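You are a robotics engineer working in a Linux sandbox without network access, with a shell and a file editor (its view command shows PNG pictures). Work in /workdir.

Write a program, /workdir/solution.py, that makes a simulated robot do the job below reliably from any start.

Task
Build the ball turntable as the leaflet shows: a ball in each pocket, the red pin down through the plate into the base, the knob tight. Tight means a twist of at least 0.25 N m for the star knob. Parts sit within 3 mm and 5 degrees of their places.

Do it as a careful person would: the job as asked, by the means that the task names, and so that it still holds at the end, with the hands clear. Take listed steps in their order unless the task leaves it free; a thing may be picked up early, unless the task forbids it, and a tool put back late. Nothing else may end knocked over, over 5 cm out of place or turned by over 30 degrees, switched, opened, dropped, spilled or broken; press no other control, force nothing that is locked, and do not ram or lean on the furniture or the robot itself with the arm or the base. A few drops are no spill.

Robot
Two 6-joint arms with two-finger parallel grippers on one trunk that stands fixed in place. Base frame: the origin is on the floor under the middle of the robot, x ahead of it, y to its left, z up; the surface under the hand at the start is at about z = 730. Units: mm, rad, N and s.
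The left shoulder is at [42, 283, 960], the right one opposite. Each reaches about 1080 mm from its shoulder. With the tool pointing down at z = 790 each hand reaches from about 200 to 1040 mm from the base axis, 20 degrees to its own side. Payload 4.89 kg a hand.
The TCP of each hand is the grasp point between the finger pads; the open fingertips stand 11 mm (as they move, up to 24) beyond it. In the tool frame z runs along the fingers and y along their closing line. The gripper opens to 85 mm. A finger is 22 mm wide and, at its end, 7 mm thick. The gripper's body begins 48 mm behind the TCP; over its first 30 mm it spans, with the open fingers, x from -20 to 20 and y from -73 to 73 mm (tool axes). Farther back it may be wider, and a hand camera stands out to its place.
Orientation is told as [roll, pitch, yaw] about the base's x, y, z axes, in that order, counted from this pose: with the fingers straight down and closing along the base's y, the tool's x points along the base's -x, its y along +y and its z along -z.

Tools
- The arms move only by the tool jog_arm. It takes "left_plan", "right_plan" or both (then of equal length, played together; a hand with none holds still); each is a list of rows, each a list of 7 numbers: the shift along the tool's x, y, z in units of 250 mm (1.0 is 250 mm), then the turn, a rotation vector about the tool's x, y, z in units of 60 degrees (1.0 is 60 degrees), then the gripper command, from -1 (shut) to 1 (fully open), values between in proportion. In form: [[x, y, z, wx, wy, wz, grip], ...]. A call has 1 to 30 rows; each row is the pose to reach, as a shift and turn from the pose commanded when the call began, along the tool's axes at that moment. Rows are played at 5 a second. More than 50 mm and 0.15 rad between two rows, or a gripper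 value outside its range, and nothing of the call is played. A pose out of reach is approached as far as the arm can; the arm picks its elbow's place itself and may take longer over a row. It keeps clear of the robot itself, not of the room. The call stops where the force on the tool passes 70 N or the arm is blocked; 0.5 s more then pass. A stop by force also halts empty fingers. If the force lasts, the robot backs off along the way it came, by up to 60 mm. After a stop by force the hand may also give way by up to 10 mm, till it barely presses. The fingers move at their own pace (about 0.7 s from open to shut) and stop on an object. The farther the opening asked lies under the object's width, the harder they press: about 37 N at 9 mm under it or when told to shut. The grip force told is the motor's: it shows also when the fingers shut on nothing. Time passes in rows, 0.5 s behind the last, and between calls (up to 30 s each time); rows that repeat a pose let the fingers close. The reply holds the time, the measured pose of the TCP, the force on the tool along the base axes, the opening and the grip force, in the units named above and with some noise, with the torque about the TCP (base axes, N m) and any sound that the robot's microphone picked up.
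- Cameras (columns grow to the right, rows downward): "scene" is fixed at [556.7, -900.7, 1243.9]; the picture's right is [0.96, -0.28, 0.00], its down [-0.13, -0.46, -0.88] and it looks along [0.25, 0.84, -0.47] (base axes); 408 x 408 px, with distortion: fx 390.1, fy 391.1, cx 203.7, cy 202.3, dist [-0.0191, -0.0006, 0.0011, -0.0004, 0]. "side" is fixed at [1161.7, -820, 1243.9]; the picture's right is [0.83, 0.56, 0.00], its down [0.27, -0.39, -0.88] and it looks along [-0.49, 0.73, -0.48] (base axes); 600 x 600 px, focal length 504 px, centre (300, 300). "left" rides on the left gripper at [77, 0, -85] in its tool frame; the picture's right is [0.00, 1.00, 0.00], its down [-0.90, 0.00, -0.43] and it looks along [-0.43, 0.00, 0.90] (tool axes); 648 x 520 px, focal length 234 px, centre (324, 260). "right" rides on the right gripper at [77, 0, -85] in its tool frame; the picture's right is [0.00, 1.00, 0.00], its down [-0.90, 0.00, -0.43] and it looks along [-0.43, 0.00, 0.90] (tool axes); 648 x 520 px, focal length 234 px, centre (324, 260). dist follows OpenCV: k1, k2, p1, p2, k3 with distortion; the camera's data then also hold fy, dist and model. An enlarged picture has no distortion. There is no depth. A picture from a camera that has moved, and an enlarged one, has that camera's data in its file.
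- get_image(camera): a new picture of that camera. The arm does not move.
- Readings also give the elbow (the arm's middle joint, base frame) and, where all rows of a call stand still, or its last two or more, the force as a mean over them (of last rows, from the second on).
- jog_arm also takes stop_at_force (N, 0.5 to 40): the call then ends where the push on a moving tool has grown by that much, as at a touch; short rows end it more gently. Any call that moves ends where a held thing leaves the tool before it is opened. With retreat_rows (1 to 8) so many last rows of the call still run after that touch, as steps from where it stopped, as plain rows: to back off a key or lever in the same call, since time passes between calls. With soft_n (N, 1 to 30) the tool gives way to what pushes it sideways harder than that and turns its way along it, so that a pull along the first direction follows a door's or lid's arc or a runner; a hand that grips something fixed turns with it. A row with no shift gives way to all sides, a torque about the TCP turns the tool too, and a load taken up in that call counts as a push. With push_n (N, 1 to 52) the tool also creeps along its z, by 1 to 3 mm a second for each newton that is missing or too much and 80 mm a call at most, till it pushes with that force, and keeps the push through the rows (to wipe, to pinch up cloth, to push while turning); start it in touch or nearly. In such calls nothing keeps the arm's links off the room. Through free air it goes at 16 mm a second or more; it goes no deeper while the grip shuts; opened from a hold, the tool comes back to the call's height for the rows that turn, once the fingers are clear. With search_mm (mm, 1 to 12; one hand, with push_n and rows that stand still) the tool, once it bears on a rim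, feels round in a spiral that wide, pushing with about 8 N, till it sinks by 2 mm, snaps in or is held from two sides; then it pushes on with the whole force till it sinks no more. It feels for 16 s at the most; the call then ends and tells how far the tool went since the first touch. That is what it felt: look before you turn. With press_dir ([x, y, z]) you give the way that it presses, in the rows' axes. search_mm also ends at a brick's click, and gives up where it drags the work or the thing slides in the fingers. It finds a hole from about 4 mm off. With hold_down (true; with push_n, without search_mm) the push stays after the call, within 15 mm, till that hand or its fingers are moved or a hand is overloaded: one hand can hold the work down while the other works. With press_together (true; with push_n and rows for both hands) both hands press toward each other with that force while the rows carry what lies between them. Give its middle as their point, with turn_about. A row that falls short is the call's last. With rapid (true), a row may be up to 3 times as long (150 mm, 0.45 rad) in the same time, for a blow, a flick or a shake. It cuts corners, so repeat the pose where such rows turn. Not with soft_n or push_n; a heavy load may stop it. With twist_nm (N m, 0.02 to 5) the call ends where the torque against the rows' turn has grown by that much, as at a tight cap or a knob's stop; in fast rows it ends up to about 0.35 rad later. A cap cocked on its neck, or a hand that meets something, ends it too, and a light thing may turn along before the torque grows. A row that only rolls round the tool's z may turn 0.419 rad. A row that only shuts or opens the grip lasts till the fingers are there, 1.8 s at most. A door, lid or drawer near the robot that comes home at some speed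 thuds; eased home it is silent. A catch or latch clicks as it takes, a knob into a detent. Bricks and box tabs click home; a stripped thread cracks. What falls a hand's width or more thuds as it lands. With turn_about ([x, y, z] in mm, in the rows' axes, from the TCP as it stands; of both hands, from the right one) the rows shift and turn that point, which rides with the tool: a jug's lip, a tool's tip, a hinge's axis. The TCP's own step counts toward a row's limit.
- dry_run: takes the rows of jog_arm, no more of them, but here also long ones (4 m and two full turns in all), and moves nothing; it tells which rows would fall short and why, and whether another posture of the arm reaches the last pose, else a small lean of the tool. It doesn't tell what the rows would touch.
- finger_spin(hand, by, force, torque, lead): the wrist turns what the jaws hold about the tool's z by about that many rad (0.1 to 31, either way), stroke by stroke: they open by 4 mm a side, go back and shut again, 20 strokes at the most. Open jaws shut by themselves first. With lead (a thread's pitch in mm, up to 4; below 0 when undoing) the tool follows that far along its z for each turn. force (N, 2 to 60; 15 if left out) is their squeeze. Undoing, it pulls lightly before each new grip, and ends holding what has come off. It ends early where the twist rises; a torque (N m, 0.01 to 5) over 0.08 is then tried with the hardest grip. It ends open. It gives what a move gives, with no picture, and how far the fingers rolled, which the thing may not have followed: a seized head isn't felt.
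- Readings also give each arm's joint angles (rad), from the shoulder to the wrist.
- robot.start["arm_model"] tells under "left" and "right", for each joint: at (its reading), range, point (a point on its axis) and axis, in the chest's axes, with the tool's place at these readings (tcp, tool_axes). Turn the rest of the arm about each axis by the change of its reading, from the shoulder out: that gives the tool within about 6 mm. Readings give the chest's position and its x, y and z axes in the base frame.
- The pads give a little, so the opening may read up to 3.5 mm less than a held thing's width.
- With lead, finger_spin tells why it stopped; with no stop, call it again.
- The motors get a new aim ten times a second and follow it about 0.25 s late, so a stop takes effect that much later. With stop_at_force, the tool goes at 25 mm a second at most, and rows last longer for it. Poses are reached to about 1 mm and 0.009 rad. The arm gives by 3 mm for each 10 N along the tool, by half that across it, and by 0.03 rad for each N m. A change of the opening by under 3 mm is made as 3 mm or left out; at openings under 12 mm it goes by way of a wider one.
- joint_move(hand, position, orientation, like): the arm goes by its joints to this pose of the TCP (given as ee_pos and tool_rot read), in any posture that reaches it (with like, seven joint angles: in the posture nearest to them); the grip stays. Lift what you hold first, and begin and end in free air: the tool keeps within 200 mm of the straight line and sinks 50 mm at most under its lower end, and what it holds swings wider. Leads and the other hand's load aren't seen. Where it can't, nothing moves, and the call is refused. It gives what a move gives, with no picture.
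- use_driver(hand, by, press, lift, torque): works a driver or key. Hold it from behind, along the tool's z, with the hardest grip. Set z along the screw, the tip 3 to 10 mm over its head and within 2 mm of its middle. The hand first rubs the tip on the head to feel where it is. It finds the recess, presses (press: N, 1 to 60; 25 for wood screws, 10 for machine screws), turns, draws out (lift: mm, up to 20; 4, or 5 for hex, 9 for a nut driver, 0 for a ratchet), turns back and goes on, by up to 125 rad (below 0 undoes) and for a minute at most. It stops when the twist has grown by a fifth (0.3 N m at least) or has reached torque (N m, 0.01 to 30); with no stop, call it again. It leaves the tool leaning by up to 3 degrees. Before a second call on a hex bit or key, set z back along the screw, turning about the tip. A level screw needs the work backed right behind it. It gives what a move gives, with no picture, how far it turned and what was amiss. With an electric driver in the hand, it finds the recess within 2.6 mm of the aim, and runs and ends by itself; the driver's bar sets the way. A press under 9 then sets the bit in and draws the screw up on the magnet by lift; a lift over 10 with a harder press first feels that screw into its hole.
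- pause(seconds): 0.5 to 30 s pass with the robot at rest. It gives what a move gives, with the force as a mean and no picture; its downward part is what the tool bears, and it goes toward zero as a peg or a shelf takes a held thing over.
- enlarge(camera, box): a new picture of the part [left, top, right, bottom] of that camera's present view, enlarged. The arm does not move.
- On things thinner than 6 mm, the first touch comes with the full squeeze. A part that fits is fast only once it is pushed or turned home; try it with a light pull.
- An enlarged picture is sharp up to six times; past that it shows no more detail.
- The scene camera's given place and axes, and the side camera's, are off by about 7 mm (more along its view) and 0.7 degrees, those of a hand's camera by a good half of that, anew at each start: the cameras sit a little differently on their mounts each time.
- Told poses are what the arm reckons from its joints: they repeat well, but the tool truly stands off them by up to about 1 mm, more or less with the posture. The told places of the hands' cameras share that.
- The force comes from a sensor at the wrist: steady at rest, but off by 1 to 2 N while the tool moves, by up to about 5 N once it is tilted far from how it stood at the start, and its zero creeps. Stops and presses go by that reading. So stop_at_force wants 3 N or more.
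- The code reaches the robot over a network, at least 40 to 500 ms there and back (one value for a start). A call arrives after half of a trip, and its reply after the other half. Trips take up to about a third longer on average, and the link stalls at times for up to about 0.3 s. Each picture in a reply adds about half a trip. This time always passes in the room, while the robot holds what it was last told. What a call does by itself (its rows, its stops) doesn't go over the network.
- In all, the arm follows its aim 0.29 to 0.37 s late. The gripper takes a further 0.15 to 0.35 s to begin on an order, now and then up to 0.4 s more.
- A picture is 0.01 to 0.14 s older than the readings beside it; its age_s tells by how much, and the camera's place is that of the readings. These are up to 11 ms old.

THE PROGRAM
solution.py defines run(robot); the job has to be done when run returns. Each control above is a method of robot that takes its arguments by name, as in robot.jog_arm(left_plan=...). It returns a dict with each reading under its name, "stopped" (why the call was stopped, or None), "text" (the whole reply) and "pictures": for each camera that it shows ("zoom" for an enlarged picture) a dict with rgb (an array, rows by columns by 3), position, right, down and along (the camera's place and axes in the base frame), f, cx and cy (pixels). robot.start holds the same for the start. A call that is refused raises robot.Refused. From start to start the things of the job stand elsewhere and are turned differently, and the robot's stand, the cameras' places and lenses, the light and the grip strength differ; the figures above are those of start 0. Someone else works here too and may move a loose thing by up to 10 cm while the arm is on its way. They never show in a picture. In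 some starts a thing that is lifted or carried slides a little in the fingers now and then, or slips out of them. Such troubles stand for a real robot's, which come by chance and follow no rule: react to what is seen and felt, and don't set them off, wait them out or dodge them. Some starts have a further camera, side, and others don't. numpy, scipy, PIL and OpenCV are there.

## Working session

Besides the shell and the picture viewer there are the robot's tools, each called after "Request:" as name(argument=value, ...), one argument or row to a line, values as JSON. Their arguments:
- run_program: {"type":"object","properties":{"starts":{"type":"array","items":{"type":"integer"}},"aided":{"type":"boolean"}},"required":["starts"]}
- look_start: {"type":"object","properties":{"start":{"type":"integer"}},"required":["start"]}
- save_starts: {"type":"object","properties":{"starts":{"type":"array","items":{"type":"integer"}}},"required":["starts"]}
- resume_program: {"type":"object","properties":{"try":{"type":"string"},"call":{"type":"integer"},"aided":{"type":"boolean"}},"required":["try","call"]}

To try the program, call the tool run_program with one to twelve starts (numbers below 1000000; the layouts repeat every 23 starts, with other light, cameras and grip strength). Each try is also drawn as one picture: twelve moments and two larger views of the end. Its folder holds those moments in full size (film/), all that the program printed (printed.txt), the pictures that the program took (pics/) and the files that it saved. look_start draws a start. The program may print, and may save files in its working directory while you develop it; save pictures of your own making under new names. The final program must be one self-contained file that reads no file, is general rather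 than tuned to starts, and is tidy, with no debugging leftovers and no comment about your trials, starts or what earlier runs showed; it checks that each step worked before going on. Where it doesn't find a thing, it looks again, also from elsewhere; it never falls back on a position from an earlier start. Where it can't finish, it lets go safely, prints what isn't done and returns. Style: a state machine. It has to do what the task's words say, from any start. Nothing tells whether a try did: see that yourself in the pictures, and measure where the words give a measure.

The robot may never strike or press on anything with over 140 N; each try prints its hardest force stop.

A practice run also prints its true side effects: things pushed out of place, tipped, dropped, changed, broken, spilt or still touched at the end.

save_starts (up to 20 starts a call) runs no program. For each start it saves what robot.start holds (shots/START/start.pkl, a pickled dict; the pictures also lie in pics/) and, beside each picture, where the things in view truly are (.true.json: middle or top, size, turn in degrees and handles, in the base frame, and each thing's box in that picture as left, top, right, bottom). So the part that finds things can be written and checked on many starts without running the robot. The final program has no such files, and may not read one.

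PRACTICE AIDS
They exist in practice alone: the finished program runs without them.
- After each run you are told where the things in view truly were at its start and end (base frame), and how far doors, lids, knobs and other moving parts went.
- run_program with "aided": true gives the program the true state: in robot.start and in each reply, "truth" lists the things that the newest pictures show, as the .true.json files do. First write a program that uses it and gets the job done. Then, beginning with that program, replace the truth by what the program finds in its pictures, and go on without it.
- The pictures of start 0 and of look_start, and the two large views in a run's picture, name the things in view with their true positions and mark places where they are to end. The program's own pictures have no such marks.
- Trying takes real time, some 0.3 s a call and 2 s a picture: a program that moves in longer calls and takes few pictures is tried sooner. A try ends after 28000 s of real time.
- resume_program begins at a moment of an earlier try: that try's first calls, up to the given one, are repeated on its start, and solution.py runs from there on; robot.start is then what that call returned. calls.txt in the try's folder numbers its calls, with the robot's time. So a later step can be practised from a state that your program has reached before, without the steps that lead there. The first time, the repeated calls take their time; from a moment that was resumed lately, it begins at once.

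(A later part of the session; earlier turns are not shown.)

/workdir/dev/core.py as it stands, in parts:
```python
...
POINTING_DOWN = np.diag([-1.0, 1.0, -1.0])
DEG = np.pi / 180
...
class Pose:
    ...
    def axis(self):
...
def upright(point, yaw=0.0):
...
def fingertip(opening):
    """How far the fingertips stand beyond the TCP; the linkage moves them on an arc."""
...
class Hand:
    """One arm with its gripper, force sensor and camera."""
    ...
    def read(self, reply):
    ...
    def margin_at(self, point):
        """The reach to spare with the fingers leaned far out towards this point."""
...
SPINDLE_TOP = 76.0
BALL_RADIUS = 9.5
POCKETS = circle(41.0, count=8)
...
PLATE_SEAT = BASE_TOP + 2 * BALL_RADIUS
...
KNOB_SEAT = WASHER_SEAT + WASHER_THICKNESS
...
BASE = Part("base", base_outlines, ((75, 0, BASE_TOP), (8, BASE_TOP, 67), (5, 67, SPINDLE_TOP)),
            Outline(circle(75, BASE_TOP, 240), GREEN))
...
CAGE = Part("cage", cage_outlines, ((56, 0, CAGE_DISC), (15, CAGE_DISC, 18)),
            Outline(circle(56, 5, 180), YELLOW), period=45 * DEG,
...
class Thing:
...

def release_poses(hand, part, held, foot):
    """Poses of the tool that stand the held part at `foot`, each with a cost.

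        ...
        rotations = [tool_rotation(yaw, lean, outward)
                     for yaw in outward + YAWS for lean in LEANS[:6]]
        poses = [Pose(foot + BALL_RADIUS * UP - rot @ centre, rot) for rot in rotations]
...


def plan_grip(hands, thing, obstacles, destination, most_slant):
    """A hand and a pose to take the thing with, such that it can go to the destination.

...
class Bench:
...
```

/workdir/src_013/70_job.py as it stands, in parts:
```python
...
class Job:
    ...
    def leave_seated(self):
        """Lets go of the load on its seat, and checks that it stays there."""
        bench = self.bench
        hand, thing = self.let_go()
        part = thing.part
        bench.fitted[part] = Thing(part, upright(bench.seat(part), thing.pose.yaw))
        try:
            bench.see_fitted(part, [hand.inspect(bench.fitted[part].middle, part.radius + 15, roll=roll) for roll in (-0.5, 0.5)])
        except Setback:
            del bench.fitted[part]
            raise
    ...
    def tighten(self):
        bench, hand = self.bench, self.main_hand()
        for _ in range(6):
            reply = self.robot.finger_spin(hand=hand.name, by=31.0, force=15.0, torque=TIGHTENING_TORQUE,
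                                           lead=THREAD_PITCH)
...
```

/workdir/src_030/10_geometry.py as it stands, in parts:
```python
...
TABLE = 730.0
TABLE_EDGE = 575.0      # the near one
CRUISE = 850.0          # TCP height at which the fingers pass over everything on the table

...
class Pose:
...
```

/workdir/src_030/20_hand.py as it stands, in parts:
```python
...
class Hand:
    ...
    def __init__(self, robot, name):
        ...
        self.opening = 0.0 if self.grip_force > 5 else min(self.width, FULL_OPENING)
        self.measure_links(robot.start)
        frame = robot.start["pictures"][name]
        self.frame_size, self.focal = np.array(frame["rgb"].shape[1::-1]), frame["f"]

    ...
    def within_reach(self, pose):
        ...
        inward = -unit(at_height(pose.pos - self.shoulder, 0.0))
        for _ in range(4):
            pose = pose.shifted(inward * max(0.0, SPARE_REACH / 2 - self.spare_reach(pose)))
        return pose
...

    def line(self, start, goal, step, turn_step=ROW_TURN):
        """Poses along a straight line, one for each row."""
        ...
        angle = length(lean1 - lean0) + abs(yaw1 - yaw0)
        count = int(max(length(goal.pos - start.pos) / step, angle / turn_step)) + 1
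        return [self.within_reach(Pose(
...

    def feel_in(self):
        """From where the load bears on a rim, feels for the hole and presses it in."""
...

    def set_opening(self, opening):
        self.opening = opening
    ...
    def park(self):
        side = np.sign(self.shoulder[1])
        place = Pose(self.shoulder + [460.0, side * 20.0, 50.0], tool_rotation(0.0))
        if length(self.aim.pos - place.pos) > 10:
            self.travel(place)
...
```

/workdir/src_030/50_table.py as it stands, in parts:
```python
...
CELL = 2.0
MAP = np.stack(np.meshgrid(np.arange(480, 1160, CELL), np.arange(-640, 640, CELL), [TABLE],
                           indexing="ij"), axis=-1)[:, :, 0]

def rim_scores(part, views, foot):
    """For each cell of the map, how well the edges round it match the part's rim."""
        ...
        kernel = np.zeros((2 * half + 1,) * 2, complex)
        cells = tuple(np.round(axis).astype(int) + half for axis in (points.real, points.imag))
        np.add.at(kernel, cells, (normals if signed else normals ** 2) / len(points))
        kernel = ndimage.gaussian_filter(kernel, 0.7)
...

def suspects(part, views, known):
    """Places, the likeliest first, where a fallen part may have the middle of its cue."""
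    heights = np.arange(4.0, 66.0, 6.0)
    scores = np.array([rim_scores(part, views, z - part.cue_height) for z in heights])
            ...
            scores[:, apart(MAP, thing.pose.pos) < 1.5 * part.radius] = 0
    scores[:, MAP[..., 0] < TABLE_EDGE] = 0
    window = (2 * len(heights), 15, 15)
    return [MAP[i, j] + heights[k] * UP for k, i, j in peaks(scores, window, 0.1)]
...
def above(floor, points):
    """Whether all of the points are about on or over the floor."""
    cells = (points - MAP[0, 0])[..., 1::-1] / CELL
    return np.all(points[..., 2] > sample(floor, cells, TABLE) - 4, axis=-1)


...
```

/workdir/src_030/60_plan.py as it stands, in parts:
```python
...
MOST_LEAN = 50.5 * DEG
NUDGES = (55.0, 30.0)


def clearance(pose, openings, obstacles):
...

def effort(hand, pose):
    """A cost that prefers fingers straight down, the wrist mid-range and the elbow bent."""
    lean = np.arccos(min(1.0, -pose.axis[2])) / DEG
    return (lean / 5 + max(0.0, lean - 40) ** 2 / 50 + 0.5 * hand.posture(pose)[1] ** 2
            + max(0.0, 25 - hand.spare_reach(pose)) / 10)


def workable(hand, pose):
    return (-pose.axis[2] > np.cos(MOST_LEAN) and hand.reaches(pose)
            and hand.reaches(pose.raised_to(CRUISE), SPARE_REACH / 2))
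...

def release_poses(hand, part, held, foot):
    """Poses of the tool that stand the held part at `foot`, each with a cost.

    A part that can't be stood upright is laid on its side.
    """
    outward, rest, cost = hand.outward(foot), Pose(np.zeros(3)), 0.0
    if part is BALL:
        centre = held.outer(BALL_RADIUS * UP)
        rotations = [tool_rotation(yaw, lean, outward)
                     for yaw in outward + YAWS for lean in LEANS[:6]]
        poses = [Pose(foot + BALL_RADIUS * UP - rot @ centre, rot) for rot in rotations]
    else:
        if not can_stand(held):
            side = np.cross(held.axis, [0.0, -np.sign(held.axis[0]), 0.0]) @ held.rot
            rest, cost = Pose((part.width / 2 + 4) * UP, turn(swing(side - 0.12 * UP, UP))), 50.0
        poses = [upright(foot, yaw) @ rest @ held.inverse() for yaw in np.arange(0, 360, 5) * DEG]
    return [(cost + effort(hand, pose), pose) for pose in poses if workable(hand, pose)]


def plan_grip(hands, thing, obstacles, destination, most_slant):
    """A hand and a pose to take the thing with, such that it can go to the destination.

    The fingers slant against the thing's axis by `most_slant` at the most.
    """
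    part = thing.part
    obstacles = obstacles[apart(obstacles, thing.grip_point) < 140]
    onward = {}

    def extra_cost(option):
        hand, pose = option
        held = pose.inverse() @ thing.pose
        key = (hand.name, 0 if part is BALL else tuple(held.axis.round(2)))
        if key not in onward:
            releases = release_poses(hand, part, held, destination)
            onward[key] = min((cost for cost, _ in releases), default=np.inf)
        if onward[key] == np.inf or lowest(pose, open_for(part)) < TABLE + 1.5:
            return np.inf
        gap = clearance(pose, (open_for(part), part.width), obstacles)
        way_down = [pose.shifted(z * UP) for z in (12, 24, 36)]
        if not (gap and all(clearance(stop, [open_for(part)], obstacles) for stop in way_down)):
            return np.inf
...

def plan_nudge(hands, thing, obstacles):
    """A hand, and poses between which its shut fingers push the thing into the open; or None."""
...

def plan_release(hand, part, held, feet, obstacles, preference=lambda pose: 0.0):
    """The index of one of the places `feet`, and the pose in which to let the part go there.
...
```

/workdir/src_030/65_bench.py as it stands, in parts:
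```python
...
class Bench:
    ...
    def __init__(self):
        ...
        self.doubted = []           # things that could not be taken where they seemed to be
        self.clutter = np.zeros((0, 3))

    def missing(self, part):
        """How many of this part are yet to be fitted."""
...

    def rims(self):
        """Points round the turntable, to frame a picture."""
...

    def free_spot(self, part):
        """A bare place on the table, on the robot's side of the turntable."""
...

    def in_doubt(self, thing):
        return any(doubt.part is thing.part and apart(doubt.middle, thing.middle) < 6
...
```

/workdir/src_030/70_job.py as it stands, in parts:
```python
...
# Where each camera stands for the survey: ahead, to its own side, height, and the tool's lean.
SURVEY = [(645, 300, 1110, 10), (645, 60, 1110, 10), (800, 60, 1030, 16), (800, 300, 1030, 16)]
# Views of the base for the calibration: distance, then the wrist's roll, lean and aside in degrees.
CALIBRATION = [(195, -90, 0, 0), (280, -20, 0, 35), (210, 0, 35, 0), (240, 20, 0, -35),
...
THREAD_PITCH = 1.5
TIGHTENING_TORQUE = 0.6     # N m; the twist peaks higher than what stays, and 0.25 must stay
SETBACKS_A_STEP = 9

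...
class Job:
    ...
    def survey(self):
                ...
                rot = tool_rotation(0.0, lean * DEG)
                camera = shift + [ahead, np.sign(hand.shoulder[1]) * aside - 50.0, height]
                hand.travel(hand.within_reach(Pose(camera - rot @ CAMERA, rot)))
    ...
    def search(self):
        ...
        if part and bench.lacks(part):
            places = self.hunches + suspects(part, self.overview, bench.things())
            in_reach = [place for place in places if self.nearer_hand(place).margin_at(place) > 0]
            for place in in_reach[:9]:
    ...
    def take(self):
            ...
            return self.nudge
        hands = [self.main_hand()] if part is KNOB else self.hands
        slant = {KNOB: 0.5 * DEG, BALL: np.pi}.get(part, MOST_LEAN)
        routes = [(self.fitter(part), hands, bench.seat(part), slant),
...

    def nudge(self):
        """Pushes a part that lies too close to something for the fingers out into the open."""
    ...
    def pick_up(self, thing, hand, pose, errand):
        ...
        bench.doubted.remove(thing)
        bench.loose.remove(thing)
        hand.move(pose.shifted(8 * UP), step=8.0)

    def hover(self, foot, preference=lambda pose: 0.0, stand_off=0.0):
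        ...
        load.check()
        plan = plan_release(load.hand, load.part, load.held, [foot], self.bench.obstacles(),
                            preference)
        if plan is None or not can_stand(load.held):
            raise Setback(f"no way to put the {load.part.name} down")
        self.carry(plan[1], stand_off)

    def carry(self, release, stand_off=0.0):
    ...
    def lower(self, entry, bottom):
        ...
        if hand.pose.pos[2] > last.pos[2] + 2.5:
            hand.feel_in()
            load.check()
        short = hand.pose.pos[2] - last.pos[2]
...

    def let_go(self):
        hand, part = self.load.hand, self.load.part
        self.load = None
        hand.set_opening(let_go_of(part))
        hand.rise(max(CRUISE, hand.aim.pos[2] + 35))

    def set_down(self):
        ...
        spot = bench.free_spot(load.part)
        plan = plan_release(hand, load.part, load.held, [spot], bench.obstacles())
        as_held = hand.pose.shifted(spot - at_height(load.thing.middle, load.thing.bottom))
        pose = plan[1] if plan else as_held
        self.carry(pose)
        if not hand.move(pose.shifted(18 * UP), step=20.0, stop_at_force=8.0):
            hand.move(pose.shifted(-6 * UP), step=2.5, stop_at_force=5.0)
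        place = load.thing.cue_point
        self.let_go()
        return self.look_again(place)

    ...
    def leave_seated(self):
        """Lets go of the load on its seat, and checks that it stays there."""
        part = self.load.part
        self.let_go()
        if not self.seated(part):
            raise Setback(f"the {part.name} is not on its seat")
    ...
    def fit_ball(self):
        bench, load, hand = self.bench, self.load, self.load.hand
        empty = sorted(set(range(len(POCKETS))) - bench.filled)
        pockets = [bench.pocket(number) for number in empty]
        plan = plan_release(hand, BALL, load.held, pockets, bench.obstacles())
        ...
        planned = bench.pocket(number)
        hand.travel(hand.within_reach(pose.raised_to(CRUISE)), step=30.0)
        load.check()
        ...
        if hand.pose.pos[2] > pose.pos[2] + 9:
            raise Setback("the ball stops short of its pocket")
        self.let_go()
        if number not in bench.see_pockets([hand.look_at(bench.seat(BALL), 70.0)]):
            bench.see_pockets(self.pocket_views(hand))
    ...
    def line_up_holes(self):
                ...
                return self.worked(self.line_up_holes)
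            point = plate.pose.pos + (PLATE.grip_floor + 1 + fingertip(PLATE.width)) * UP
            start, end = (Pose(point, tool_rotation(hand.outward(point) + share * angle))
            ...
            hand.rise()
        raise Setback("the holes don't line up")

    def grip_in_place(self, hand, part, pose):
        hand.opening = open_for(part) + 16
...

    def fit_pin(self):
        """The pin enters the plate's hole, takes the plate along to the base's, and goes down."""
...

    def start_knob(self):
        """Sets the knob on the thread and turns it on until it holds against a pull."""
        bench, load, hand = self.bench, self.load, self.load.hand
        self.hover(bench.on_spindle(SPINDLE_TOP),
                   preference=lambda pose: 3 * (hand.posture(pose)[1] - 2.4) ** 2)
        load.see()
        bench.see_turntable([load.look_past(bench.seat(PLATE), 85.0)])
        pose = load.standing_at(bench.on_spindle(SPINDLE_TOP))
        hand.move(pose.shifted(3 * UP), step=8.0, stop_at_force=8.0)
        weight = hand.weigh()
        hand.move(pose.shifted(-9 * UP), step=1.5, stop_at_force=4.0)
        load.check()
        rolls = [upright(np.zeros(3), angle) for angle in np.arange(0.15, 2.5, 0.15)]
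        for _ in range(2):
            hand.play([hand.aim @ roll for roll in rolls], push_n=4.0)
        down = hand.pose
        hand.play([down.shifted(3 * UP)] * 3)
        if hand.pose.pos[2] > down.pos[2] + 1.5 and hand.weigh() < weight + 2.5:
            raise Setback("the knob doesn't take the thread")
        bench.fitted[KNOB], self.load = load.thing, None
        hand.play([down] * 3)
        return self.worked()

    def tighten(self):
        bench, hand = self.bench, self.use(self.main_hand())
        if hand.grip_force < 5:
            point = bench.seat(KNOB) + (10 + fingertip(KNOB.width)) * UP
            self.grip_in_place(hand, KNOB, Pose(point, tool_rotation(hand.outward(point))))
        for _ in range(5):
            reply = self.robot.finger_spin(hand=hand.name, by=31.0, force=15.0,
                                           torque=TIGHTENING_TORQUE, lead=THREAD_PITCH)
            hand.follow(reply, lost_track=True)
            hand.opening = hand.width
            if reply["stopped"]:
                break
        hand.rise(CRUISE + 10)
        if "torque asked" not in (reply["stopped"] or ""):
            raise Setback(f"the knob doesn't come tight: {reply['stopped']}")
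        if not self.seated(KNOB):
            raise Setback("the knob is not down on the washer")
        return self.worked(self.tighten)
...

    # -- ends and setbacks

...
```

View /workdir/shots/20/pics/000_side.png

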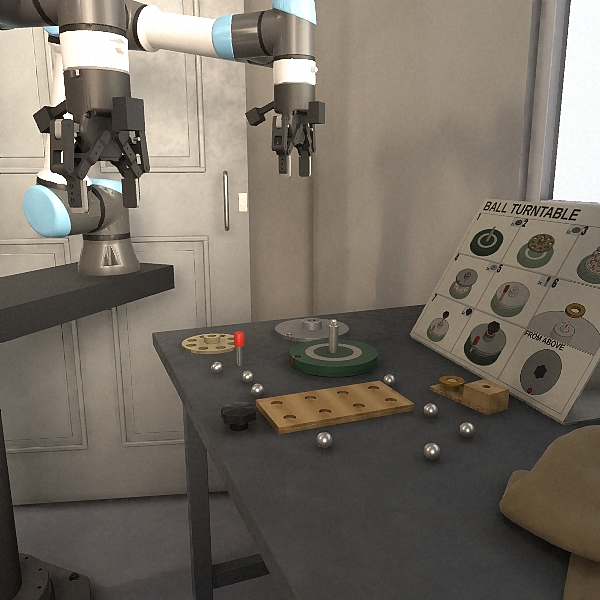

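```bash
cd /workdir && for r in 027_start126 016_start92 016_start95 016_start99; do grep -A16 "STATE start_knob" runs/$r/log.txt | grep -v -E "enlarge|seen|held" | tail -11 | cut -c1-190; echo; done
```

```text
498 1088.9  {'left': 2} [850.2, 57.1, 849.5] [-0.002, -0.002, 1.742] F [0.3, 1.3, 0.1] M [-0.13, 0.07, 0.04] w 43.2 40.4 
501 1090.6  {'left': 3, 'stop_at_force': 8.0} [850.1, 57.0, 840.3] [-0.002, -0.002, 1.742] F [0.7, 1.1, 1.4] M [-0.12, 0.1, 0.06] w 43.2 39.2 
502 1092.0  {'left': 3} [850.1, 57.0, 840.2] [-0.002, -0.002, 1.742] F [0.7, 0.9, 1.3] M [-0.09, 0.12, 0.06] w 43.2 39.3 
503 1093.4  {'left': 9, 'stop_at_force': 4.0} [849.8, 56.4, 836.8] [-0.002, -0.002, 1.744] F [0.5, 1.1, 1.2] M [-0.18, 0.13, 0.08] w 43.2 40.2 stopped in row 4 (left hand): the force on the 
# SLID knob [-1.   1.  19.3] -> [-2.5 -0.4 19. ] [850.0, 58.0, 818.0] tilt 0
504 1097.4  {'left': 16, 'push_n': 4.0} [849.2, 57.9, 836.4] [0.0, 0.002, -0.655] F [-5.4, 7.5, 5.5] M [-0.38, 0.32, 0.08] w 43.2 39.8 
# SLID knob [-2.5 -0.4 19. ] -> [ 0.1  1.2 18.6] [850.0, 58.0, 818.0] tilt 0
505 1101.4  {'left': 16, 'push_n': 4.0} [850.8, 57.5, 835.9] [-0.002, 0.003, -3.054] F [1.7, 2.7, 3.3] M [-0.04, 0.07, 0.08] w 43.2 39.8 
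# SLID knob [ 0.1  1.2 18.6] -> [-0.9 -1.5 19.1] [850.0, 58.0, 817.0] tilt 0
506 1102.8  {'left': 3} [850.8, 57.5, 835.9] [-0.002, 0.003, -3.056] F [2.4, 3.1, -1.4] M [-0.11, -0.01, 0.06] w 43.2 39.8 
507 1104.2  {'left': 3} [850.8, 57.5, 835.9] [-0.002, 0.003, -3.056] F [2.5, 2.8, -2.0] M [-0.06, 0.02, 0.07] w 43.2 39.0 

366 919.6  {'right': 3, 'stop_at_force': 8.0} [849.8, -92.3, 839.8] [-0.002, -0.011, 2.267] F [0.1, -0.3, -0.5] M [0.05, 0.0, 0.02] w 43.2 28.7 
367 921.3  {'right': 3} [849.8, -92.3, 839.7] [-0.002, -0.011, 2.267] F [0.2, -0.5, -0.4] M [0.08, 0.02, 0.03] w 43.2 28.6 
368 923.1  {'right': 9, 'stop_at_force': 4.0} [849.5, -91.8, 836.6] [-0.002, -0.011, 2.267] F [-0.3, 0.7, -0.2] M [-0.05, -0.05, 0.02] w 43.2 28.8 stopped in row 4 (right hand): the force on
369 927.3  {'right': 16, 'push_n': 4.0} [851.1, -92.7, 835.9] [0.001, 0.0, -0.127] F [0.9, 0.9, 5.4] M [-0.05, -0.18, 0.05] w 43.2 28.7 
370 931.5  {'right': 16, 'push_n': 4.0} [849.6, -92.9, 835.4] [0.0, 0.0, -2.533] F [-6.4, -2.7, 4.8] M [-0.25, -0.32, 0.05] w 43.2 28.9 
371 933.1  {'right': 3} [849.6, -92.9, 835.4] [0.0, -0.002, -2.534] F [-4.7, -0.1, -1.2] M [-0.26, -0.37, 0.04] w 43.2 28.7 
372 934.7  {'right': 3} [849.6, -92.9, 835.4] [0.002, -0.004, -2.534] F [-4.4, 0.5, -0.8] M [-0.37, -0.38, 0.05] w 43.2 28.8 
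# STATE tighten 372
373 1001.5 finger_spin {'hand': 'right', 'by': 31.0, 'force': 15.0, 'torque': 0.6, 'lead': 1.5} [849.9, -92.9, 833.4] [-0.01, 0.002, -2.37] F [-0.6, 0.3, -0.5] M [-0.03, -0.1, 0.01] w 64.4 0
# MOVED star knob [850.0, -92.0, 813.0] -121.0 0 last [850. -93. 818.]
374 1077.8 finger_spin {'hand': 'right', 'by': 31.0, 'force': 15.0, 'torque': 0.6, 'lead': 1.5} [850.1, -92.7, 831.6] [0.014, 0.014, -0.091] F [-0.2, 0.1, -0.3] M [-0.01, -0.06, 0.01] w 64.4

278 665.2  {'right': 3, 'stop_at_force': 8.0} [851.1, -42.6, 840.4] [0.003, -0.003, 2.354] F [-0.8, -0.3, -1.3] M [0.04, -0.13, 0.02] w 43.2 20.7 
# SLID knob [-1.   0.8 19.7] -> [-1.1 -1.1 19.7] [851.0, -41.0, 822.0] tilt 0
279 666.6  {'right': 3} [851.1, -42.6, 840.4] [0.003, -0.003, 2.354] F [-0.8, -0.3, -1.5] M [0.05, -0.12, 0.04] w 43.2 21.5 
280 668.2  {'right': 10, 'stop_at_force': 4.0} [850.6, -43.2, 836.6] [0.003, -0.005, 2.354] F [-1.0, -1.2, -1.0] M [0.12, -0.05, 0.02] w 43.2 20.8 stopped in row 4 (right hand): the force on
281 672.2  {'right': 16, 'push_n': 4.0} [850.0, -43.0, 835.9] [0.0, 0.002, -0.044] F [-5.9, -2.7, 3.2] M [0.07, -0.05, 0.08] w 43.2 20.7 
# SLID knob [-1.1 -1.1 19.7] -> [ 0.   1.  19.2] [850.0, -42.0, 818.0] tilt 0
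282 676.3  {'right': 16, 'push_n': 4.0} [850.6, -43.0, 835.6] [0.0, 0.0, -2.449] F [-0.6, -0.4, 2.9] M [0.03, -0.09, 0.07] w 43.5 20.5 
# SLID knob [ 0.   1.  19.2] -> [ 0.2 -1.2 19.9] [850.0, -42.0, 817.0] tilt 0
283 677.7  {'right': 3} [850.6, -43.0, 835.6] [0.0, 0.0, -2.449] F [-0.7, -0.4, -0.6] M [0.07, -0.16, 0.06] w 43.5 20.5 
284 679.1  {'right': 3} [850.6, -43.0, 835.6] [0.0, 0.0, -2.449] F [-0.8, -0.2, -0.8] M [0.04, -0.15, 0.05] w 43.5 20.5 
# STATE tighten 284

275 670.1  {'left': 1} [849.6, 57.2, 850.3] [-0.004, -0.003, 1.737] F [0.6, 0.1, -0.3] M [-0.01, 0.08, -0.01] w 43.2 43.9 
278 672.3  {'left': 2, 'stop_at_force': 8.0} [850.4, 56.6, 842.5] [-0.004, -0.003, 1.737] F [0.5, 0.0, -0.3] M [-0.01, 0.05, -0.01] w 43.2 44.0 
279 673.8  {'left': 3} [850.4, 56.7, 842.4] [-0.004, -0.003, 1.737] F [0.4, 0.1, -0.5] M [-0.02, 0.03, -0.01] w 43.2 44.0 
280 675.7  {'left': 10, 'stop_at_force': 4.0} [850.0, 57.3, 838.0] [-0.002, -0.003, 1.737] F [-0.3, 0.0, 0.1] M [0.03, 0.03, 0.0] w 43.2 44.0 stopped in row 5 (left hand): the force on the t
# SLID knob [-0.9 -0.6 19.5] -> [ 1.  -0.5 19.9] [850.0, 57.0, 818.0] tilt 0
281 680.0  {'left': 16, 'push_n': 4.0} [849.9, 57.6, 837.5] [0.0, -0.003, -0.66] F [-1.6, 3.0, 2.0] M [0.01, 0.06, 0.04] w 43.2 44.0 
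# SLID knob [ 1.  -0.5 19.9] -> [-1.3 -0.4 19.4] [850.0, 57.0, 818.0] tilt 0
282 684.1  {'left': 16, 'push_n': 4.0} [850.2, 57.4, 837.3] [-0.002, -0.003, -3.06] F [-1.2, 2.8, 4.1] M [0.02, 0.05, 0.04] w 43.2 44.2 
# SLID knob [-1.3 -0.4 19.4] -> [ 0.5  1.  20.2] [850.0, 57.0, 817.0] tilt 0
283 685.6  {'left': 3} [850.2, 57.4, 837.3] [-0.002, -0.003, -3.061] F [-0.2, 2.5, -1.2] M [-0.03, -0.05, 0.03] w 43.2 43.9 
284 687.1  {'left': 3} [850.2, 57.3, 837.3] [-0.002, -0.003, -3.061] F [-0.2, 2.6, -1.1] M [-0.02, -0.03, 0.03] w 43.2 44.1 
```

```bash
cd /workdir && cat > dev/t_far.py <<'EOF'
from data import *
import time
s=pickle.load(open('/workdir/shots/38/start.pkl','rb'))
class R: start=s
H=[Hand(R,'left'),Hand(R,'right')]
import core
held=Pose(np.array([0,0,fingertip(19)-6.5])+np.array([0,0,9.5]),POINTING_DOWN.copy())
for leans in (6,10):
  core.LEANS=np.concatenate([np.arange(0,46,5)[:leans]*DEG]); src=core.release_poses
  code=open('core.py').read(); i=code.index('def release_poses'); j=code.index('def plan_grip'); exec(code[i:j].replace('LEANS[:6]','LEANS'),vars(core))
  for X in (850,900,925,950):
    b=Bench(); b.base=Thing(BASE,upright([X,8,730],np.pi)); b.fitted[CAGE]=Thing(CAGE,upright(b.seat(CAGE),-0.33))
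    for full in (0,1):
      out=[]
      for h in H:
        row=[]
        for n in (6,7,0,1,2):
            b.filled=set(range(8))-{n} if full else set()
            p=plan_release(h,BALL,held,[b.pocket(n)],b.obstacles())
            row.append(p and (int(round(np.degrees(np.arccos(min(1,-p[1].axis[2]))))),round(float((p[1]@held).pos[2]-750),1)))
        out.append(row)
      print(leans,X,'full' if full else 'bare',out,flush=True)
EOF
cd dev; python3 t_far.py
```

```text
6 850 bare [[(0, 4.5), (5, 6.0), (5, 6.0), (5, 6.0), (0, 4.5)], [(0, 4.5), (0, 4.5), (5, 6.0), (10, 7.6), (5, 6.0)]]
6 850 full [[(10, 9.1), (10, 9.1), (5, 12.0), (15, 9.3), (10, 9.1)], [(5, 7.5), (10, 9.1), (10, 10.6), (10, 12.1), (10, 9.1)]]
6 900 bare [[(10, 9.1), (15, 9.3), (15, 7.8), (15, 9.3), (5, 6.0)], [(5, 6.0), (10, 9.1), (15, 9.3), (20, 9.6), (15, 9.3)]]
6 900 full [[(10, 9.1), (15, 9.3), None, (15, 9.3), (10, 9.1)], [(5, 7.5), (10, 9.1), (15, 9.3), None, (15, 9.3)]]
6 925 bare [[(15, 10.8), (20, 11.1), (20, 9.6), (20, 11.1), (10, 9.1)], [(10, 7.6), (15, 9.3), (20, 9.6), (25, 11.4), (20, 11.1)]]
6 925 full [[(15, 10.8), None, None, None, (10, 9.1)], [(10, 9.1), (15, 9.3), (20, 11.1), None, (20, 11.1)]]
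6 950 bare [[(20, 11.1), (25, 12.9), None, (25, 11.4), (15, 10.8)], [(15, 9.3), (20, 12.6), (25, 12.9), None, (25, 12.9)]]
6 950 full [[(20, 11.1), None, None, None, (15, 10.8)], [(15, 9.3), (20, 12.6), None, None, None]]
10 850 bare [[(0, 4.5), (5, 6.0), (5, 6.0), (5, 6.0), (0, 4.5)], [(0, 4.5), (0, 4.5), (5, 6.0), (10, 7.6), (5, 6.0)]]
10 850 full [[(10, 9.1), (10, 9.1), (5, 12.0), (15, 9.3), (10, 9.1)], [(5, 7.5), (10, 9.1), (10, 10.6), (10, 12.1), (10, 9.1)]]
10 900 bare [[(10, 9.1), (15, 9.3), (15, 7.8), (15, 9.3), (5, 6.0)], [(5, 6.0), (10, 9.1), (15, 9.3), (20, 9.6), (15, 9.3)]]
10 900 full [[(10, 9.1), (15, 9.3), None, (15, 9.3), (10, 9.1)], [(5, 7.5), (10, 9.1), (15, 9.3), None, (15, 9.3)]]
10 925 bare [[(15, 10.8), (20, 11.1), (20, 9.6), (20, 11.1), (10, 9.1)], [(10, 7.6), (15, 9.3), (20, 9.6), (25, 11.4), (20, 11.1)]]
10 925 full [[(15, 10.8), None, None, None, (10, 9.1)], [(10, 9.1), (15, 9.3), (20, 11.1), None, (20, 11.1)]]
10 950 bare [[(20, 11.1), (25, 12.9), None, (25, 11.4), (15, 10.8)], [(15, 9.3), (20, 12.6), (25, 12.9), None, (25, 12.9)]]
10 950 full [[(20, 11.1), None, None, None, (15, 10.8)], [(15, 9.3), (20, 12.6), None, None, None]]
```

```bash
cd /workdir && python3 - <<'EOF'
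import sys; sys.path.insert(0,'dev')
from edit import edit
edit('10_geometry.py',
 ('TABLE_EDGE = 575.0      # the near one\n',''))
edit('20_hand.py',
 ('def line(self, start, goal, step, turn_step=ROW_TURN):','def line(self, start, goal, step):'),
 ('angle / turn_step)) + 1','angle / ROW_TURN)) + 1'),
 (('    def feel_in(self):','    def set_opening'),'''    def press(self, poses, force, **options):
        """Runs the poses while the tool pushes straight down with this force."""
        down = [float(value) for value in -UP @ self.aim.rot]
        return self.play(poses, push_n=force, press_dir=down, **options)

'''),
 ('''        self.measure_links(robot.start)
''','''        self.measure_links(robot.start)
        self.side = np.sign(self.shoulder[1])
'''),
 ('''        side = np.sign(self.shoulder[1])
        place = Pose(self.shoulder + [460.0, side * 20.0, 50.0], tool_rotation(0.0))
''','''        place = Pose(self.shoulder + [460.0, self.side * 20.0, 50.0], tool_rotation(0.0))
'''))
edit('50_table.py',
 ('np.arange(480, 1160, CELL)','np.arange(360, 1160, CELL)'),
 ('''def rim_scores(part''','''def cells(points):
    """Where points are on the map, as column and row."""
    return (points - MAP[0, 0])[..., 1::-1] / CELL


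def rim_scores(part'''),
 ('''        cells = tuple(np.round(axis).astype(int) + half for axis in (points.real, points.imag))
        np.add.at(kernel, cells, ''','''        indices = tuple(np.round(axis).astype(int) + half for axis in (points.real, points.imag))
        np.add.at(kernel, indices, '''),
 ('''    cells = (points - MAP[0, 0])[..., 1::-1] / CELL
    return np.all(points[..., 2] > sample(floor, cells, TABLE) - 4, axis=-1)
''','''    return np.all(points[..., 2] > sample(floor, cells(points), TABLE) - 4, axis=-1)
'''),
 ('''def suspects(part, views, known):
    """Places, the likeliest first, where a fallen part may have the middle of its cue."""
''','''def suspects(part, views, known, remoteness):
    """Places, the likeliest first, where a fallen part may have the middle of its cue.

    The map `remoteness` tells how far each cell is from where the work goes on.
    """
'''),
 ('''    scores[:, MAP[..., 0] < TABLE_EDGE] = 0
''','''    scores /= 1 + (remoteness / 150) ** 2
'''))
edit('60_plan.py',
 ('''NUDGES = (55.0, 30.0)
''','''NUDGES = (55.0, 30.0)
STROKES = np.radians([270, 120, 90, 60])
'''),
 (('def effort(hand, pose):','def workable'),'''def effort(hand, pose):
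    """A cost that prefers fingers straight down, a relaxed wrist and elbow, and the near arm."""
    lean = np.arccos(min(1.0, -pose.axis[2])) / DEG
    return (lean / 5 + max(0.0, lean - 40) ** 2 / 50 + 0.5 * hand.posture(pose)[1] ** 2
            + max(0.0, 25 - hand.spare_reach(pose)) / 10
            + (min(0.0, hand.side * pose.pos[1]) / 150) ** 2)


'''),
 (('def release_poses(','def plan_nudge'),'''def release_poses(hand, part, held, foot):
    """Poses of the tool that stand the held part at `foot`, or else lay it on its side there."""
    outward, rest = hand.outward(foot), Pose(np.zeros(3))
    if part is BALL:
        centre = held.outer(BALL_RADIUS * UP)
        rotations = [tool_rotation(yaw, lean, outward)
                     for yaw in outward + YAWS for lean in LEANS[:6]]
        poses = [Pose(foot + BALL_RADIUS * UP - rot @ centre, rot) for rot in rotations]
    else:
        if not can_stand(held):
            side = np.cross(held.axis, [0.0, -np.sign(held.axis[0]), 0.0]) @ held.rot
            rest = Pose((part.width / 2 + 4) * UP, turn(swing(side - 0.12 * UP, UP)))
        poses = [upright(foot, yaw) @ rest @ held.inverse() for yaw in np.arange(0, 360, 5) * DEG]
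    return [pose for pose in poses if workable(hand, pose)]


def plan_release(hand, part, held, foot, obstacles, preference=lambda pose: 0.0):
    """The pose in which to let the held part go at `foot`; or None.

    Where the fingers have no room at the very bottom, it is let go from just above.
    """
    drops = np.arange(0.0, 12.5, 1.5) if part in (BALL, WASHER) else [0.0]
    rated = [(effort(hand, pose) + preference(pose), pose)
             for pose in release_poses(hand, part, held, foot)]
    obstacles = obstacles[apart(obstacles, foot) < 150]

    def extra_cost(pose):
        bottom = lowest(pose, part.width)
        near = obstacles[obstacles[:, 2] > bottom - 3]
        gap = clearance(pose, (let_go_of(part), part.width), near)
        return np.inf if gap < 0.7 or bottom < TABLE - 3 else 2 * max(0.0, 2.5 - gap)

    return cheapest([(cost + 1.5 * drop, pose.shifted(drop * UP))
                     for cost, pose in rated for drop in drops], extra_cost)


def plan_grip(hands, thing, obstacles, destination, suits):
    """A hand and a pose to take the thing with, such that it can go to the destination; or None.

    `suits` tells whether a pose of the part in the tool's frame will do.
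    """
    part = thing.part
    near = obstacles[apart(obstacles, thing.grip_point) < 140]
    onward = {}

    def onward_cost(hand, held):
        key = (hand.name, 0 if part is BALL else tuple(held.axis.round(2)))
        if key not in onward:
            release = plan_release(hand, part, held, destination, obstacles)
            onward[key] = effort(hand, release) + 50 * (not can_stand(held)) if release else np.inf
        return onward[key]

    def extra_cost(option):
        hand, pose = option
        cost = onward_cost(hand, pose.inverse() @ thing.pose)
        if cost == np.inf or lowest(pose, open_for(part)) < TABLE + 1.5:
            return np.inf
        gap = clearance(pose, (open_for(part), part.width), near)
        way_down = [pose.shifted(z * UP) for z in (12, 24, 36)]
        if not (gap and all(clearance(stop, [open_for(part)], near) for stop in way_down)):
            return np.inf
        return cost + max(0.0, 7 - gap) ** 2 / 2

    options = [(cost, (hand, pose)) for hand in hands for cost, pose in grip_poses(hand, thing)
               if suits(pose.inverse() @ thing.pose)]
    return cheapest(options, extra_cost)


def arc(pose, centre, angle, step=ROW_TURN):
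    """Poses, one for each row, that turn the tool about the upright line through the centre."""
    count = int(abs(angle) / step) + 1
    return [upright(centre, angle * row / count) @ Pose(-centre) @ pose
            for row in range(1, count + 1)]


def plan_stroke(hand, part, foot, angle, yaw=None):
    """A grip on a part that stands at `foot`, and how much of the angle it can turn the part by.

    Where the arm doesn't reach with the fingers straight down, they lean, and strokes are short.
    Half way through the stroke the tool has this yaw, or else faces outward.
    """
    yaw = hand.outward(foot) if yaw is None else yaw
    for longest, lean in product(STROKES, LEANS[:7]):
        sweep = np.clip(angle, -longest, longest)
        rot = tool_rotation(yaw - sweep / 2, lean, yaw - sweep / 2)
        room = depth_over(UP, part.grip_height - part.grip_floor - 1, rot, 0.0, part.width)
        behind = fingertip(part.width) - min(room, part.grip_depths[1])
        start = Pose(foot + part.grip_height * UP - behind * rot[:, 2], rot)
        if all(workable(hand, pose) for pose in [start] + arc(start, foot, sweep)):
            return start, sweep
    raise Setback(f"the {part.name} is too far away to be turned")


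'''),
 (('def plan_release(hand, part, held, feet',None),''))
s=open('src/60_plan.py').read().rstrip('\n')+'\n\n\n'; open('src/60_plan.py','w').write(s)
edit('65_bench.py',
 ('''        self.clutter = np.zeros((0, 3))

''','''        self.emptied = []           # things as they stood before they were taken
        self.clutter = np.zeros((0, 3))

'''),
 ('''    def rims(self):''','''    def next_pocket(self):
        """The number of the farthest empty pocket; the fingers lean most there, and need room."""
        empty = set(range(len(POCKETS))) - self.filled
        return max(empty, key=lambda number: length(self.pocket(number)))

    def rims(self):'''),
 (('    def free_spot(self, part):','    def in_doubt'),'''    def remoteness(self):
        """For each cell of the map, how far it is from where the table is known to be."""
        known = np.vstack([thing.rims for thing in (self.base, *self.emptied)])
        unknown = np.ones(MAP.shape[:2], np.uint8)
        cv2.fillConvexPoly(unknown, cv2.convexHull(cells(known).astype(np.int32)), 0)
        return CELL * ndimage.distance_transform_edt(unknown)

    def free_spot(self, part):
        """A bare place on the table, if it can be on the robot's side of the turntable."""
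        spots = MAP[::4, ::4][self.remoteness()[::4, ::4] < 8]
        room = KDTree(self.obstacles()[:, :2]).query(spots[:, :2])[0]
        handy = self.base.pose.pos - 150 * heading(bearing(self.base.pose.pos))
        return spots[np.argmax(np.minimum(room, part.radius + 45) - 0.05 * apart(spots, handy))]

'''))
edit('70_job.py',
 ('''SURVEY = [(645, 300, 1110, 10), (645, 60, 1110, 10), (800, 60, 1030, 16), (800, 300, 1030, 16)]
''','''SURVEY = [(480, 60, 1110, 10), (480, 300, 1110, 10), (645, 300, 1110, 10), (645, 60, 1110, 10),
          (800, 60, 1030, 16), (800, 300, 1030, 16)]
'''),
 ('np.sign(hand.shoulder[1]) * aside - 50.0','hand.side * aside - 50.0'),
 ('''            places = self.hunches + suspects(part, self.overview, bench.things())
''','''            places = self.hunches + suspects(part, self.overview, bench.things(), bench.remoteness())
'''),
 (('        hands = [self.main_hand()] if part is KNOB else self.hands\n','    def nudge(self):'),'''        routes = [(self.fitter(part), *self.way_to_seat(part)),
                  (self.set_down, self.hands, bench.free_spot(part), lambda held: True)]
        for discount, (errand, hands, goal, suits), thing in product((0, 8, 20), routes, things):
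            plan = plan_grip(hands, thing, bench.obstacles(thing, discount), goal, suits)
            if plan:
                self.pick_up(thing, *plan, errand)
                return errand
        return self.nudge

    def way_to_seat(self, part):
        """The hands that may fit a part, where it goes, and a test of how it may be held."""
        if part is KNOB:
            axis = UP @ self.knob_stroke()[0].rot
            return [self.main_hand()], self.bench.seat(KNOB), lambda held: held.axis @ axis > 0.9999
        seat = self.bench.pocket(self.bench.next_pocket()) if part is BALL else self.bench.seat(part)
        return self.hands, seat, can_stand

    def knob_stroke(self):
        return plan_stroke(self.main_hand(), KNOB, self.bench.seat(KNOB), -2 * np.pi)

'''),
 ('''        bench.loose.remove(thing)
''','''        bench.loose.remove(thing)
        bench.emptied.append(thing)
'''),
 ('''        plan = plan_release(load.hand, load.part, load.held, [foot], self.bench.obstacles(),
                            preference)
        if plan is None or not can_stand(load.held):
            raise Setback(f"no way to put the {load.part.name} down")
        self.carry(plan[1], stand_off)
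''','''        release = plan_release(load.hand, load.part, load.held, foot, self.bench.obstacles(),
                               preference)
        if release is None or not can_stand(load.held):
            raise Setback(f"no way to put the {load.part.name} down")
        self.carry(release, stand_off)
'''),
 ('            hand.feel_in()\n','            hand.press([hand.aim] * 3, 8.0, search_mm=3.0)\n'),
 ('''        plan = plan_release(hand, load.part, load.held, [spot], bench.obstacles())
        as_held = hand.pose.shifted(spot - at_height(load.thing.middle, load.thing.bottom))
        pose = plan[1] if plan else as_held
''','''        as_held = hand.pose.shifted(spot - at_height(load.thing.middle, load.thing.bottom))
        pose = plan_release(hand, load.part, load.held, spot, bench.obstacles()) or as_held
'''),
 (('        empty = sorted(set(range(len(POCKETS))) - bench.filled)\n','        hand.travel(hand.within_reach(pose.raised_to(CRUISE)), step=30.0)'),'''        number = bench.next_pocket()
        planned = bench.pocket(number)
        pose = plan_release(hand, BALL, load.held, planned, bench.obstacles())
        if pose is None:
            return self.set_down
'''),
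 ('''        for _ in range(4):
            bench.see_hole(self.turntable_views(hand), plate)''','''        for _ in range(6):
            bench.see_hole(self.turntable_views(hand), plate)'''),
 (('            point = plate.pose.pos + (PLATE.grip_floor','        raise Setback("the holes don\'t line up")'),'''            start, sweep = plan_stroke(hand, PLATE, plate.pose.pos, angle)
            self.grip_in_place(PLATE, start)
            stroke = arc(start, plate.pose.pos, sweep, 0.08)
            hand.play(stroke + stroke[-1:] * 3)
            self.let_go()
'''),
 (('    def grip_in_place(','    def fit_pin'),'''    def grip_in_place(self, part, pose):
        """Takes hold of a part of the turntable, with the hand that was used last."""
        hand = self.busy
        hand.opening = open_for(part) + 16
        hand.travel(pose.raised_to(CRUISE + 10), CRUISE + 10)
        if hand.move(pose, step=5.0, stop_at_force=5.0):
            raise Setback(f"the fingers met something over the {part.name}")
        hand.set_opening(0.0)
        Load(hand, part, pose).check()

'''),
 (('    def start_knob(self):','    # -- ends and setbacks'),'''    def start_knob(self):
        """Sets the knob on the thread and turns it on until it holds against a pull."""
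        bench, load, hand = self.bench, self.load, self.load.hand
        start, sweep = self.knob_stroke()
        self.hover(bench.on_spindle(SPINDLE_TOP),
                   preference=lambda pose: 30 * length(turn_vector(pose.rot @ start.rot.T)) ** 2)
        load.see()
        bench.see_turntable([load.look_past(bench.seat(PLATE), 85.0)])
        top = bench.on_spindle(SPINDLE_TOP)
        pose = load.standing_at(top)
        if not all(hand.reaches(row, 2.0) for row in [pose] + arc(pose, top, sweep)):
            return self.set_down
        hand.move(pose.shifted(3 * UP), step=8.0, stop_at_force=8.0)
        weight = hand.weigh()
        hand.move(pose.shifted(-9 * UP), step=1.5, stop_at_force=4.0)
        load.check()
        hand.press(arc(hand.aim, top, sweep), 4.0)
        down = hand.pose
        hand.play([down.shifted(3 * UP)] * 3)
        if hand.pose.pos[2] > down.pos[2] + 1.5 and hand.weigh() < weight + 2.5:
            raise Setback("the knob doesn't take the thread")
        bench.fitted[KNOB] = load.thing
        hand.play([down] * 3)
        self.let_go(KNOB)
        return self.worked()

    def tighten(self):
        self.use(self.main_hand())
        start, sweep = self.knob_stroke()
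        if start.axis[2] < -0.9999:
            self.spin_knob(Pose(start.pos, tool_rotation(self.busy.outward(start.pos))))
        else:
            self.ratchet_knob(start, sweep)
        if not self.seated(KNOB):
            raise Setback("the knob is not down on the washer")
        return self.worked(self.tighten)

    def spin_knob(self, grip):
        """With the fingers straight down, the wrist alone turns the knob."""
        hand = self.busy
        self.grip_in_place(KNOB, grip)
        for _ in range(5):
            reply = self.robot.finger_spin(hand=hand.name, by=31.0, force=15.0,
                                           torque=SPIN_TORQUE, lead=THREAD_PITCH)
            hand.follow(reply, lost_track=True)
            hand.opening = hand.width
            if reply["stopped"]:
                break
        hand.rise(CRUISE + 10)
        if "torque asked" not in (reply["stopped"] or ""):
            raise Setback(f"the knob doesn't come tight: {reply['stopped']}")

    def ratchet_knob(self, start, sweep):
        """With the fingers leaned, the arm turns the knob until two strokes in a row stall.

        The push keeps the base from turning along.
        """
        stroke, stalls = arc(start, self.bench.seat(KNOB), sweep, 0.11), 0
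        for _ in range(int(50 / abs(sweep))):
            self.grip_in_place(KNOB, start)
            stopped = self.busy.press(stroke, 10.0, twist_nm=STROKE_TORQUE)
            self.let_go(KNOB)
            stalls = stalls + 1 if stopped else 0
            if stalls == 2:
                return
        raise Setback("the knob doesn't come tight")

    def straighten_pin(self):
        """The knob may have dragged the plate along and tilted the pin; the fingers right it."""
        bench, hand = self.bench, self.use(self.main_hand())
        for _ in range(4):
            views = self.turntable_views(hand)
            place = Thing(PIN, Pose(bench.seat(PIN), bench.base.pose.rot))
            pin = locate(PIN, views, place.pose, 8.0, ANY_WAY)
            if pin.support > 0.35 and length(pin.grip_point - place.grip_point) < 1.7:
                return self.worked(self.straighten_pin)
            outward = hand.outward(place.pose.pos)
            yaw = outward + wrap(place.pose.yaw - outward, np.pi)
            self.grip_in_place(PIN, plan_stroke(hand, PIN, place.pose.pos, 0.0, yaw)[0])
            self.let_go(PIN)
        raise Setback("the pin doesn't stay upright")

'''),
 ('''            hand.play(stroke + stroke[-1:] * 3)
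            self.let_go()
''','''            hand.play(stroke + stroke[-1:] * 3)
            self.let_go(PLATE)
'''),
 ('''    def let_go(self):
        hand, part = self.load.hand, self.load.part
        self.load = None
''','''    def let_go(self, part):
        hand, self.load = self.busy, None
'''),
 ('''        place = load.thing.cue_point
        self.let_go()
''','''        place = load.thing.cue_point
        self.let_go(load.part)
'''),
 ('''        part = self.load.part
        self.let_go()
''','''        part = self.load.part
        self.let_go(part)
'''),
 ('''            raise Setback("the ball stops short of its pocket")
        self.let_go()
''','''            raise Setback("the ball stops short of its pocket")
        self.let_go(BALL)
'''),
 ('''TIGHTENING_TORQUE = 0.6     # N m; the twist peaks higher than what stays, and 0.25 must stay
''','''# In N m. The twist peaks higher than what stays in the knob, and 0.25 must stay.
SPIN_TORQUE, STROKE_TORQUE = 0.6, 0.4
'''))
EOF
./build.sh dev/hook.py; awk 'length>100 {print FILENAME":"FNR": "length}' src/*.py; grep -n "let_go()\|feel_in\|TABLE_EDGE" src/*.py; tail -5 src/60_plan.py; head -3 src/65_bench.py
```

```text
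src/70_job.py:184: 101
src/70_job.py:261: 101
        return 0.0 if gap > 1.5 else np.inf

    return cheapest(options, extra_cost)


# ---------------------------------------------------------------------------- what is where

FLAT = np.array([5.0, 5.0, 0.0, 0.0, 0.0, 0.0])
```

```bash
cd /workdir && python3 - <<'EOF'
import sys; sys.path.insert(0,'dev')
from edit import edit
edit('70_job.py',
 ('hand.aim.pos[2] + 35','hand.aim.pos[2] + 55'),
 ('''            places = self.hunches + suspects(part, self.overview, bench.things(), bench.remoteness())
            in_reach = [place for place in places if self.nearer_hand(place).margin_at(place) > 0]
''','''            places = suspects(part, self.overview, bench.things(), bench.remoteness())
            in_reach = [place for place in self.hunches + places
                        if self.nearer_hand(place).margin_at(place) > 0]
'''),
 (('        if part is KNOB:\n            axis = UP','    def knob_stroke'),'''        bench = self.bench
        if part is KNOB:
            axis = UP @ self.knob_stroke()[0].rot
            return [self.main_hand()], bench.seat(KNOB), lambda held: held.axis @ axis > 0.9999
        seat = bench.pocket(bench.next_pocket()) if part is BALL else bench.seat(part)
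        return self.hands, seat, can_stand

'''))
edit('65_bench.py',
 ('''        known = np.vstack([thing.rims for thing in (self.base, *self.emptied)])
''','''        sure = [thing for thing in self.loose if thing.support > 0.55]
        known = np.vstack([thing.rims for thing in (self.base, *self.emptied, *sure)])
'''))
EOF
./build.sh dev/hook.py; awk 'length>100 {print FILENAME":"FNR": "length}' src/*.py; cat > dev/t_st.py <<'EOF'
from data import *
s=pickle.load(open('/workdir/shots/38/start.pkl','rb'))
class R: start=s
H=[Hand(R,'left'),Hand(R,'right')]
for B in ((850,8),(850,58),(850,-92),(773,147),(875,0),(900,8),(900,-42),(925,0),(950,8),(1000,0),(650,0)):
    h=max(H,key=lambda h:h.spare_reach(Pose(np.array([*B,830.]),POINTING_DOWN))); out=[]
    for part,z,a in ((KNOB,KNOB_SEAT,-6.28),(PLATE,PLATE_SEAT,3.1),(PLATE,PLATE_SEAT,-1.0),(PLATE,PLATE_SEAT,0.05)):
        try:
            st,sw=plan_stroke(h,part,np.array([*B,730.+z]),a); out.append((round(np.degrees(np.arccos(min(1,-st.axis[2])))),round(np.degrees(sw)),round(st.pos[2])))
        except Setback as e: out.append(None)
    print(B,h.name,out)
EOF
cd dev; python3 t_st.py
```

```text
(850, 8) left [(0, -270, 829), (0, 178, 803), (0, -57, 803), (0, 3, 803)]
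(850, 58) left [(0, -270, 829), (0, 178, 803), (0, -57, 803), (0, 3, 803)]
(850, -92) right [(0, -270, 829), (0, 178, 803), (0, -57, 803), (0, 3, 803)]
(773, 147) left [(0, -270, 829), (0, 178, 803), (0, -57, 803), (0, 3, 803)]
(875, 0) right [(5, -120, 829), (5, 120, 804), (5, -57, 804), (5, 3, 804)]
(900, 8) left [(20, -120, 829), (15, 120, 805), (10, -57, 804), (10, 3, 804)]
(900, -42) right [(10, -120, 829), (10, 120, 804), (5, -57, 804), (5, 3, 804)]
(925, 0) right [(20, -90, 829), (20, 90, 805), (15, -57, 805), (15, 3, 805)]
(950, 8) left [(30, -90, 829), (30, 90, 805), (20, -57, 805), (20, 3, 805)]
(1000, 0) right [None, None, None, (30, 3, 805)]
(650, 0) right [(0, -270, 829), (0, 178, 803), (0, -57, 803), (0, 3, 803)]
```

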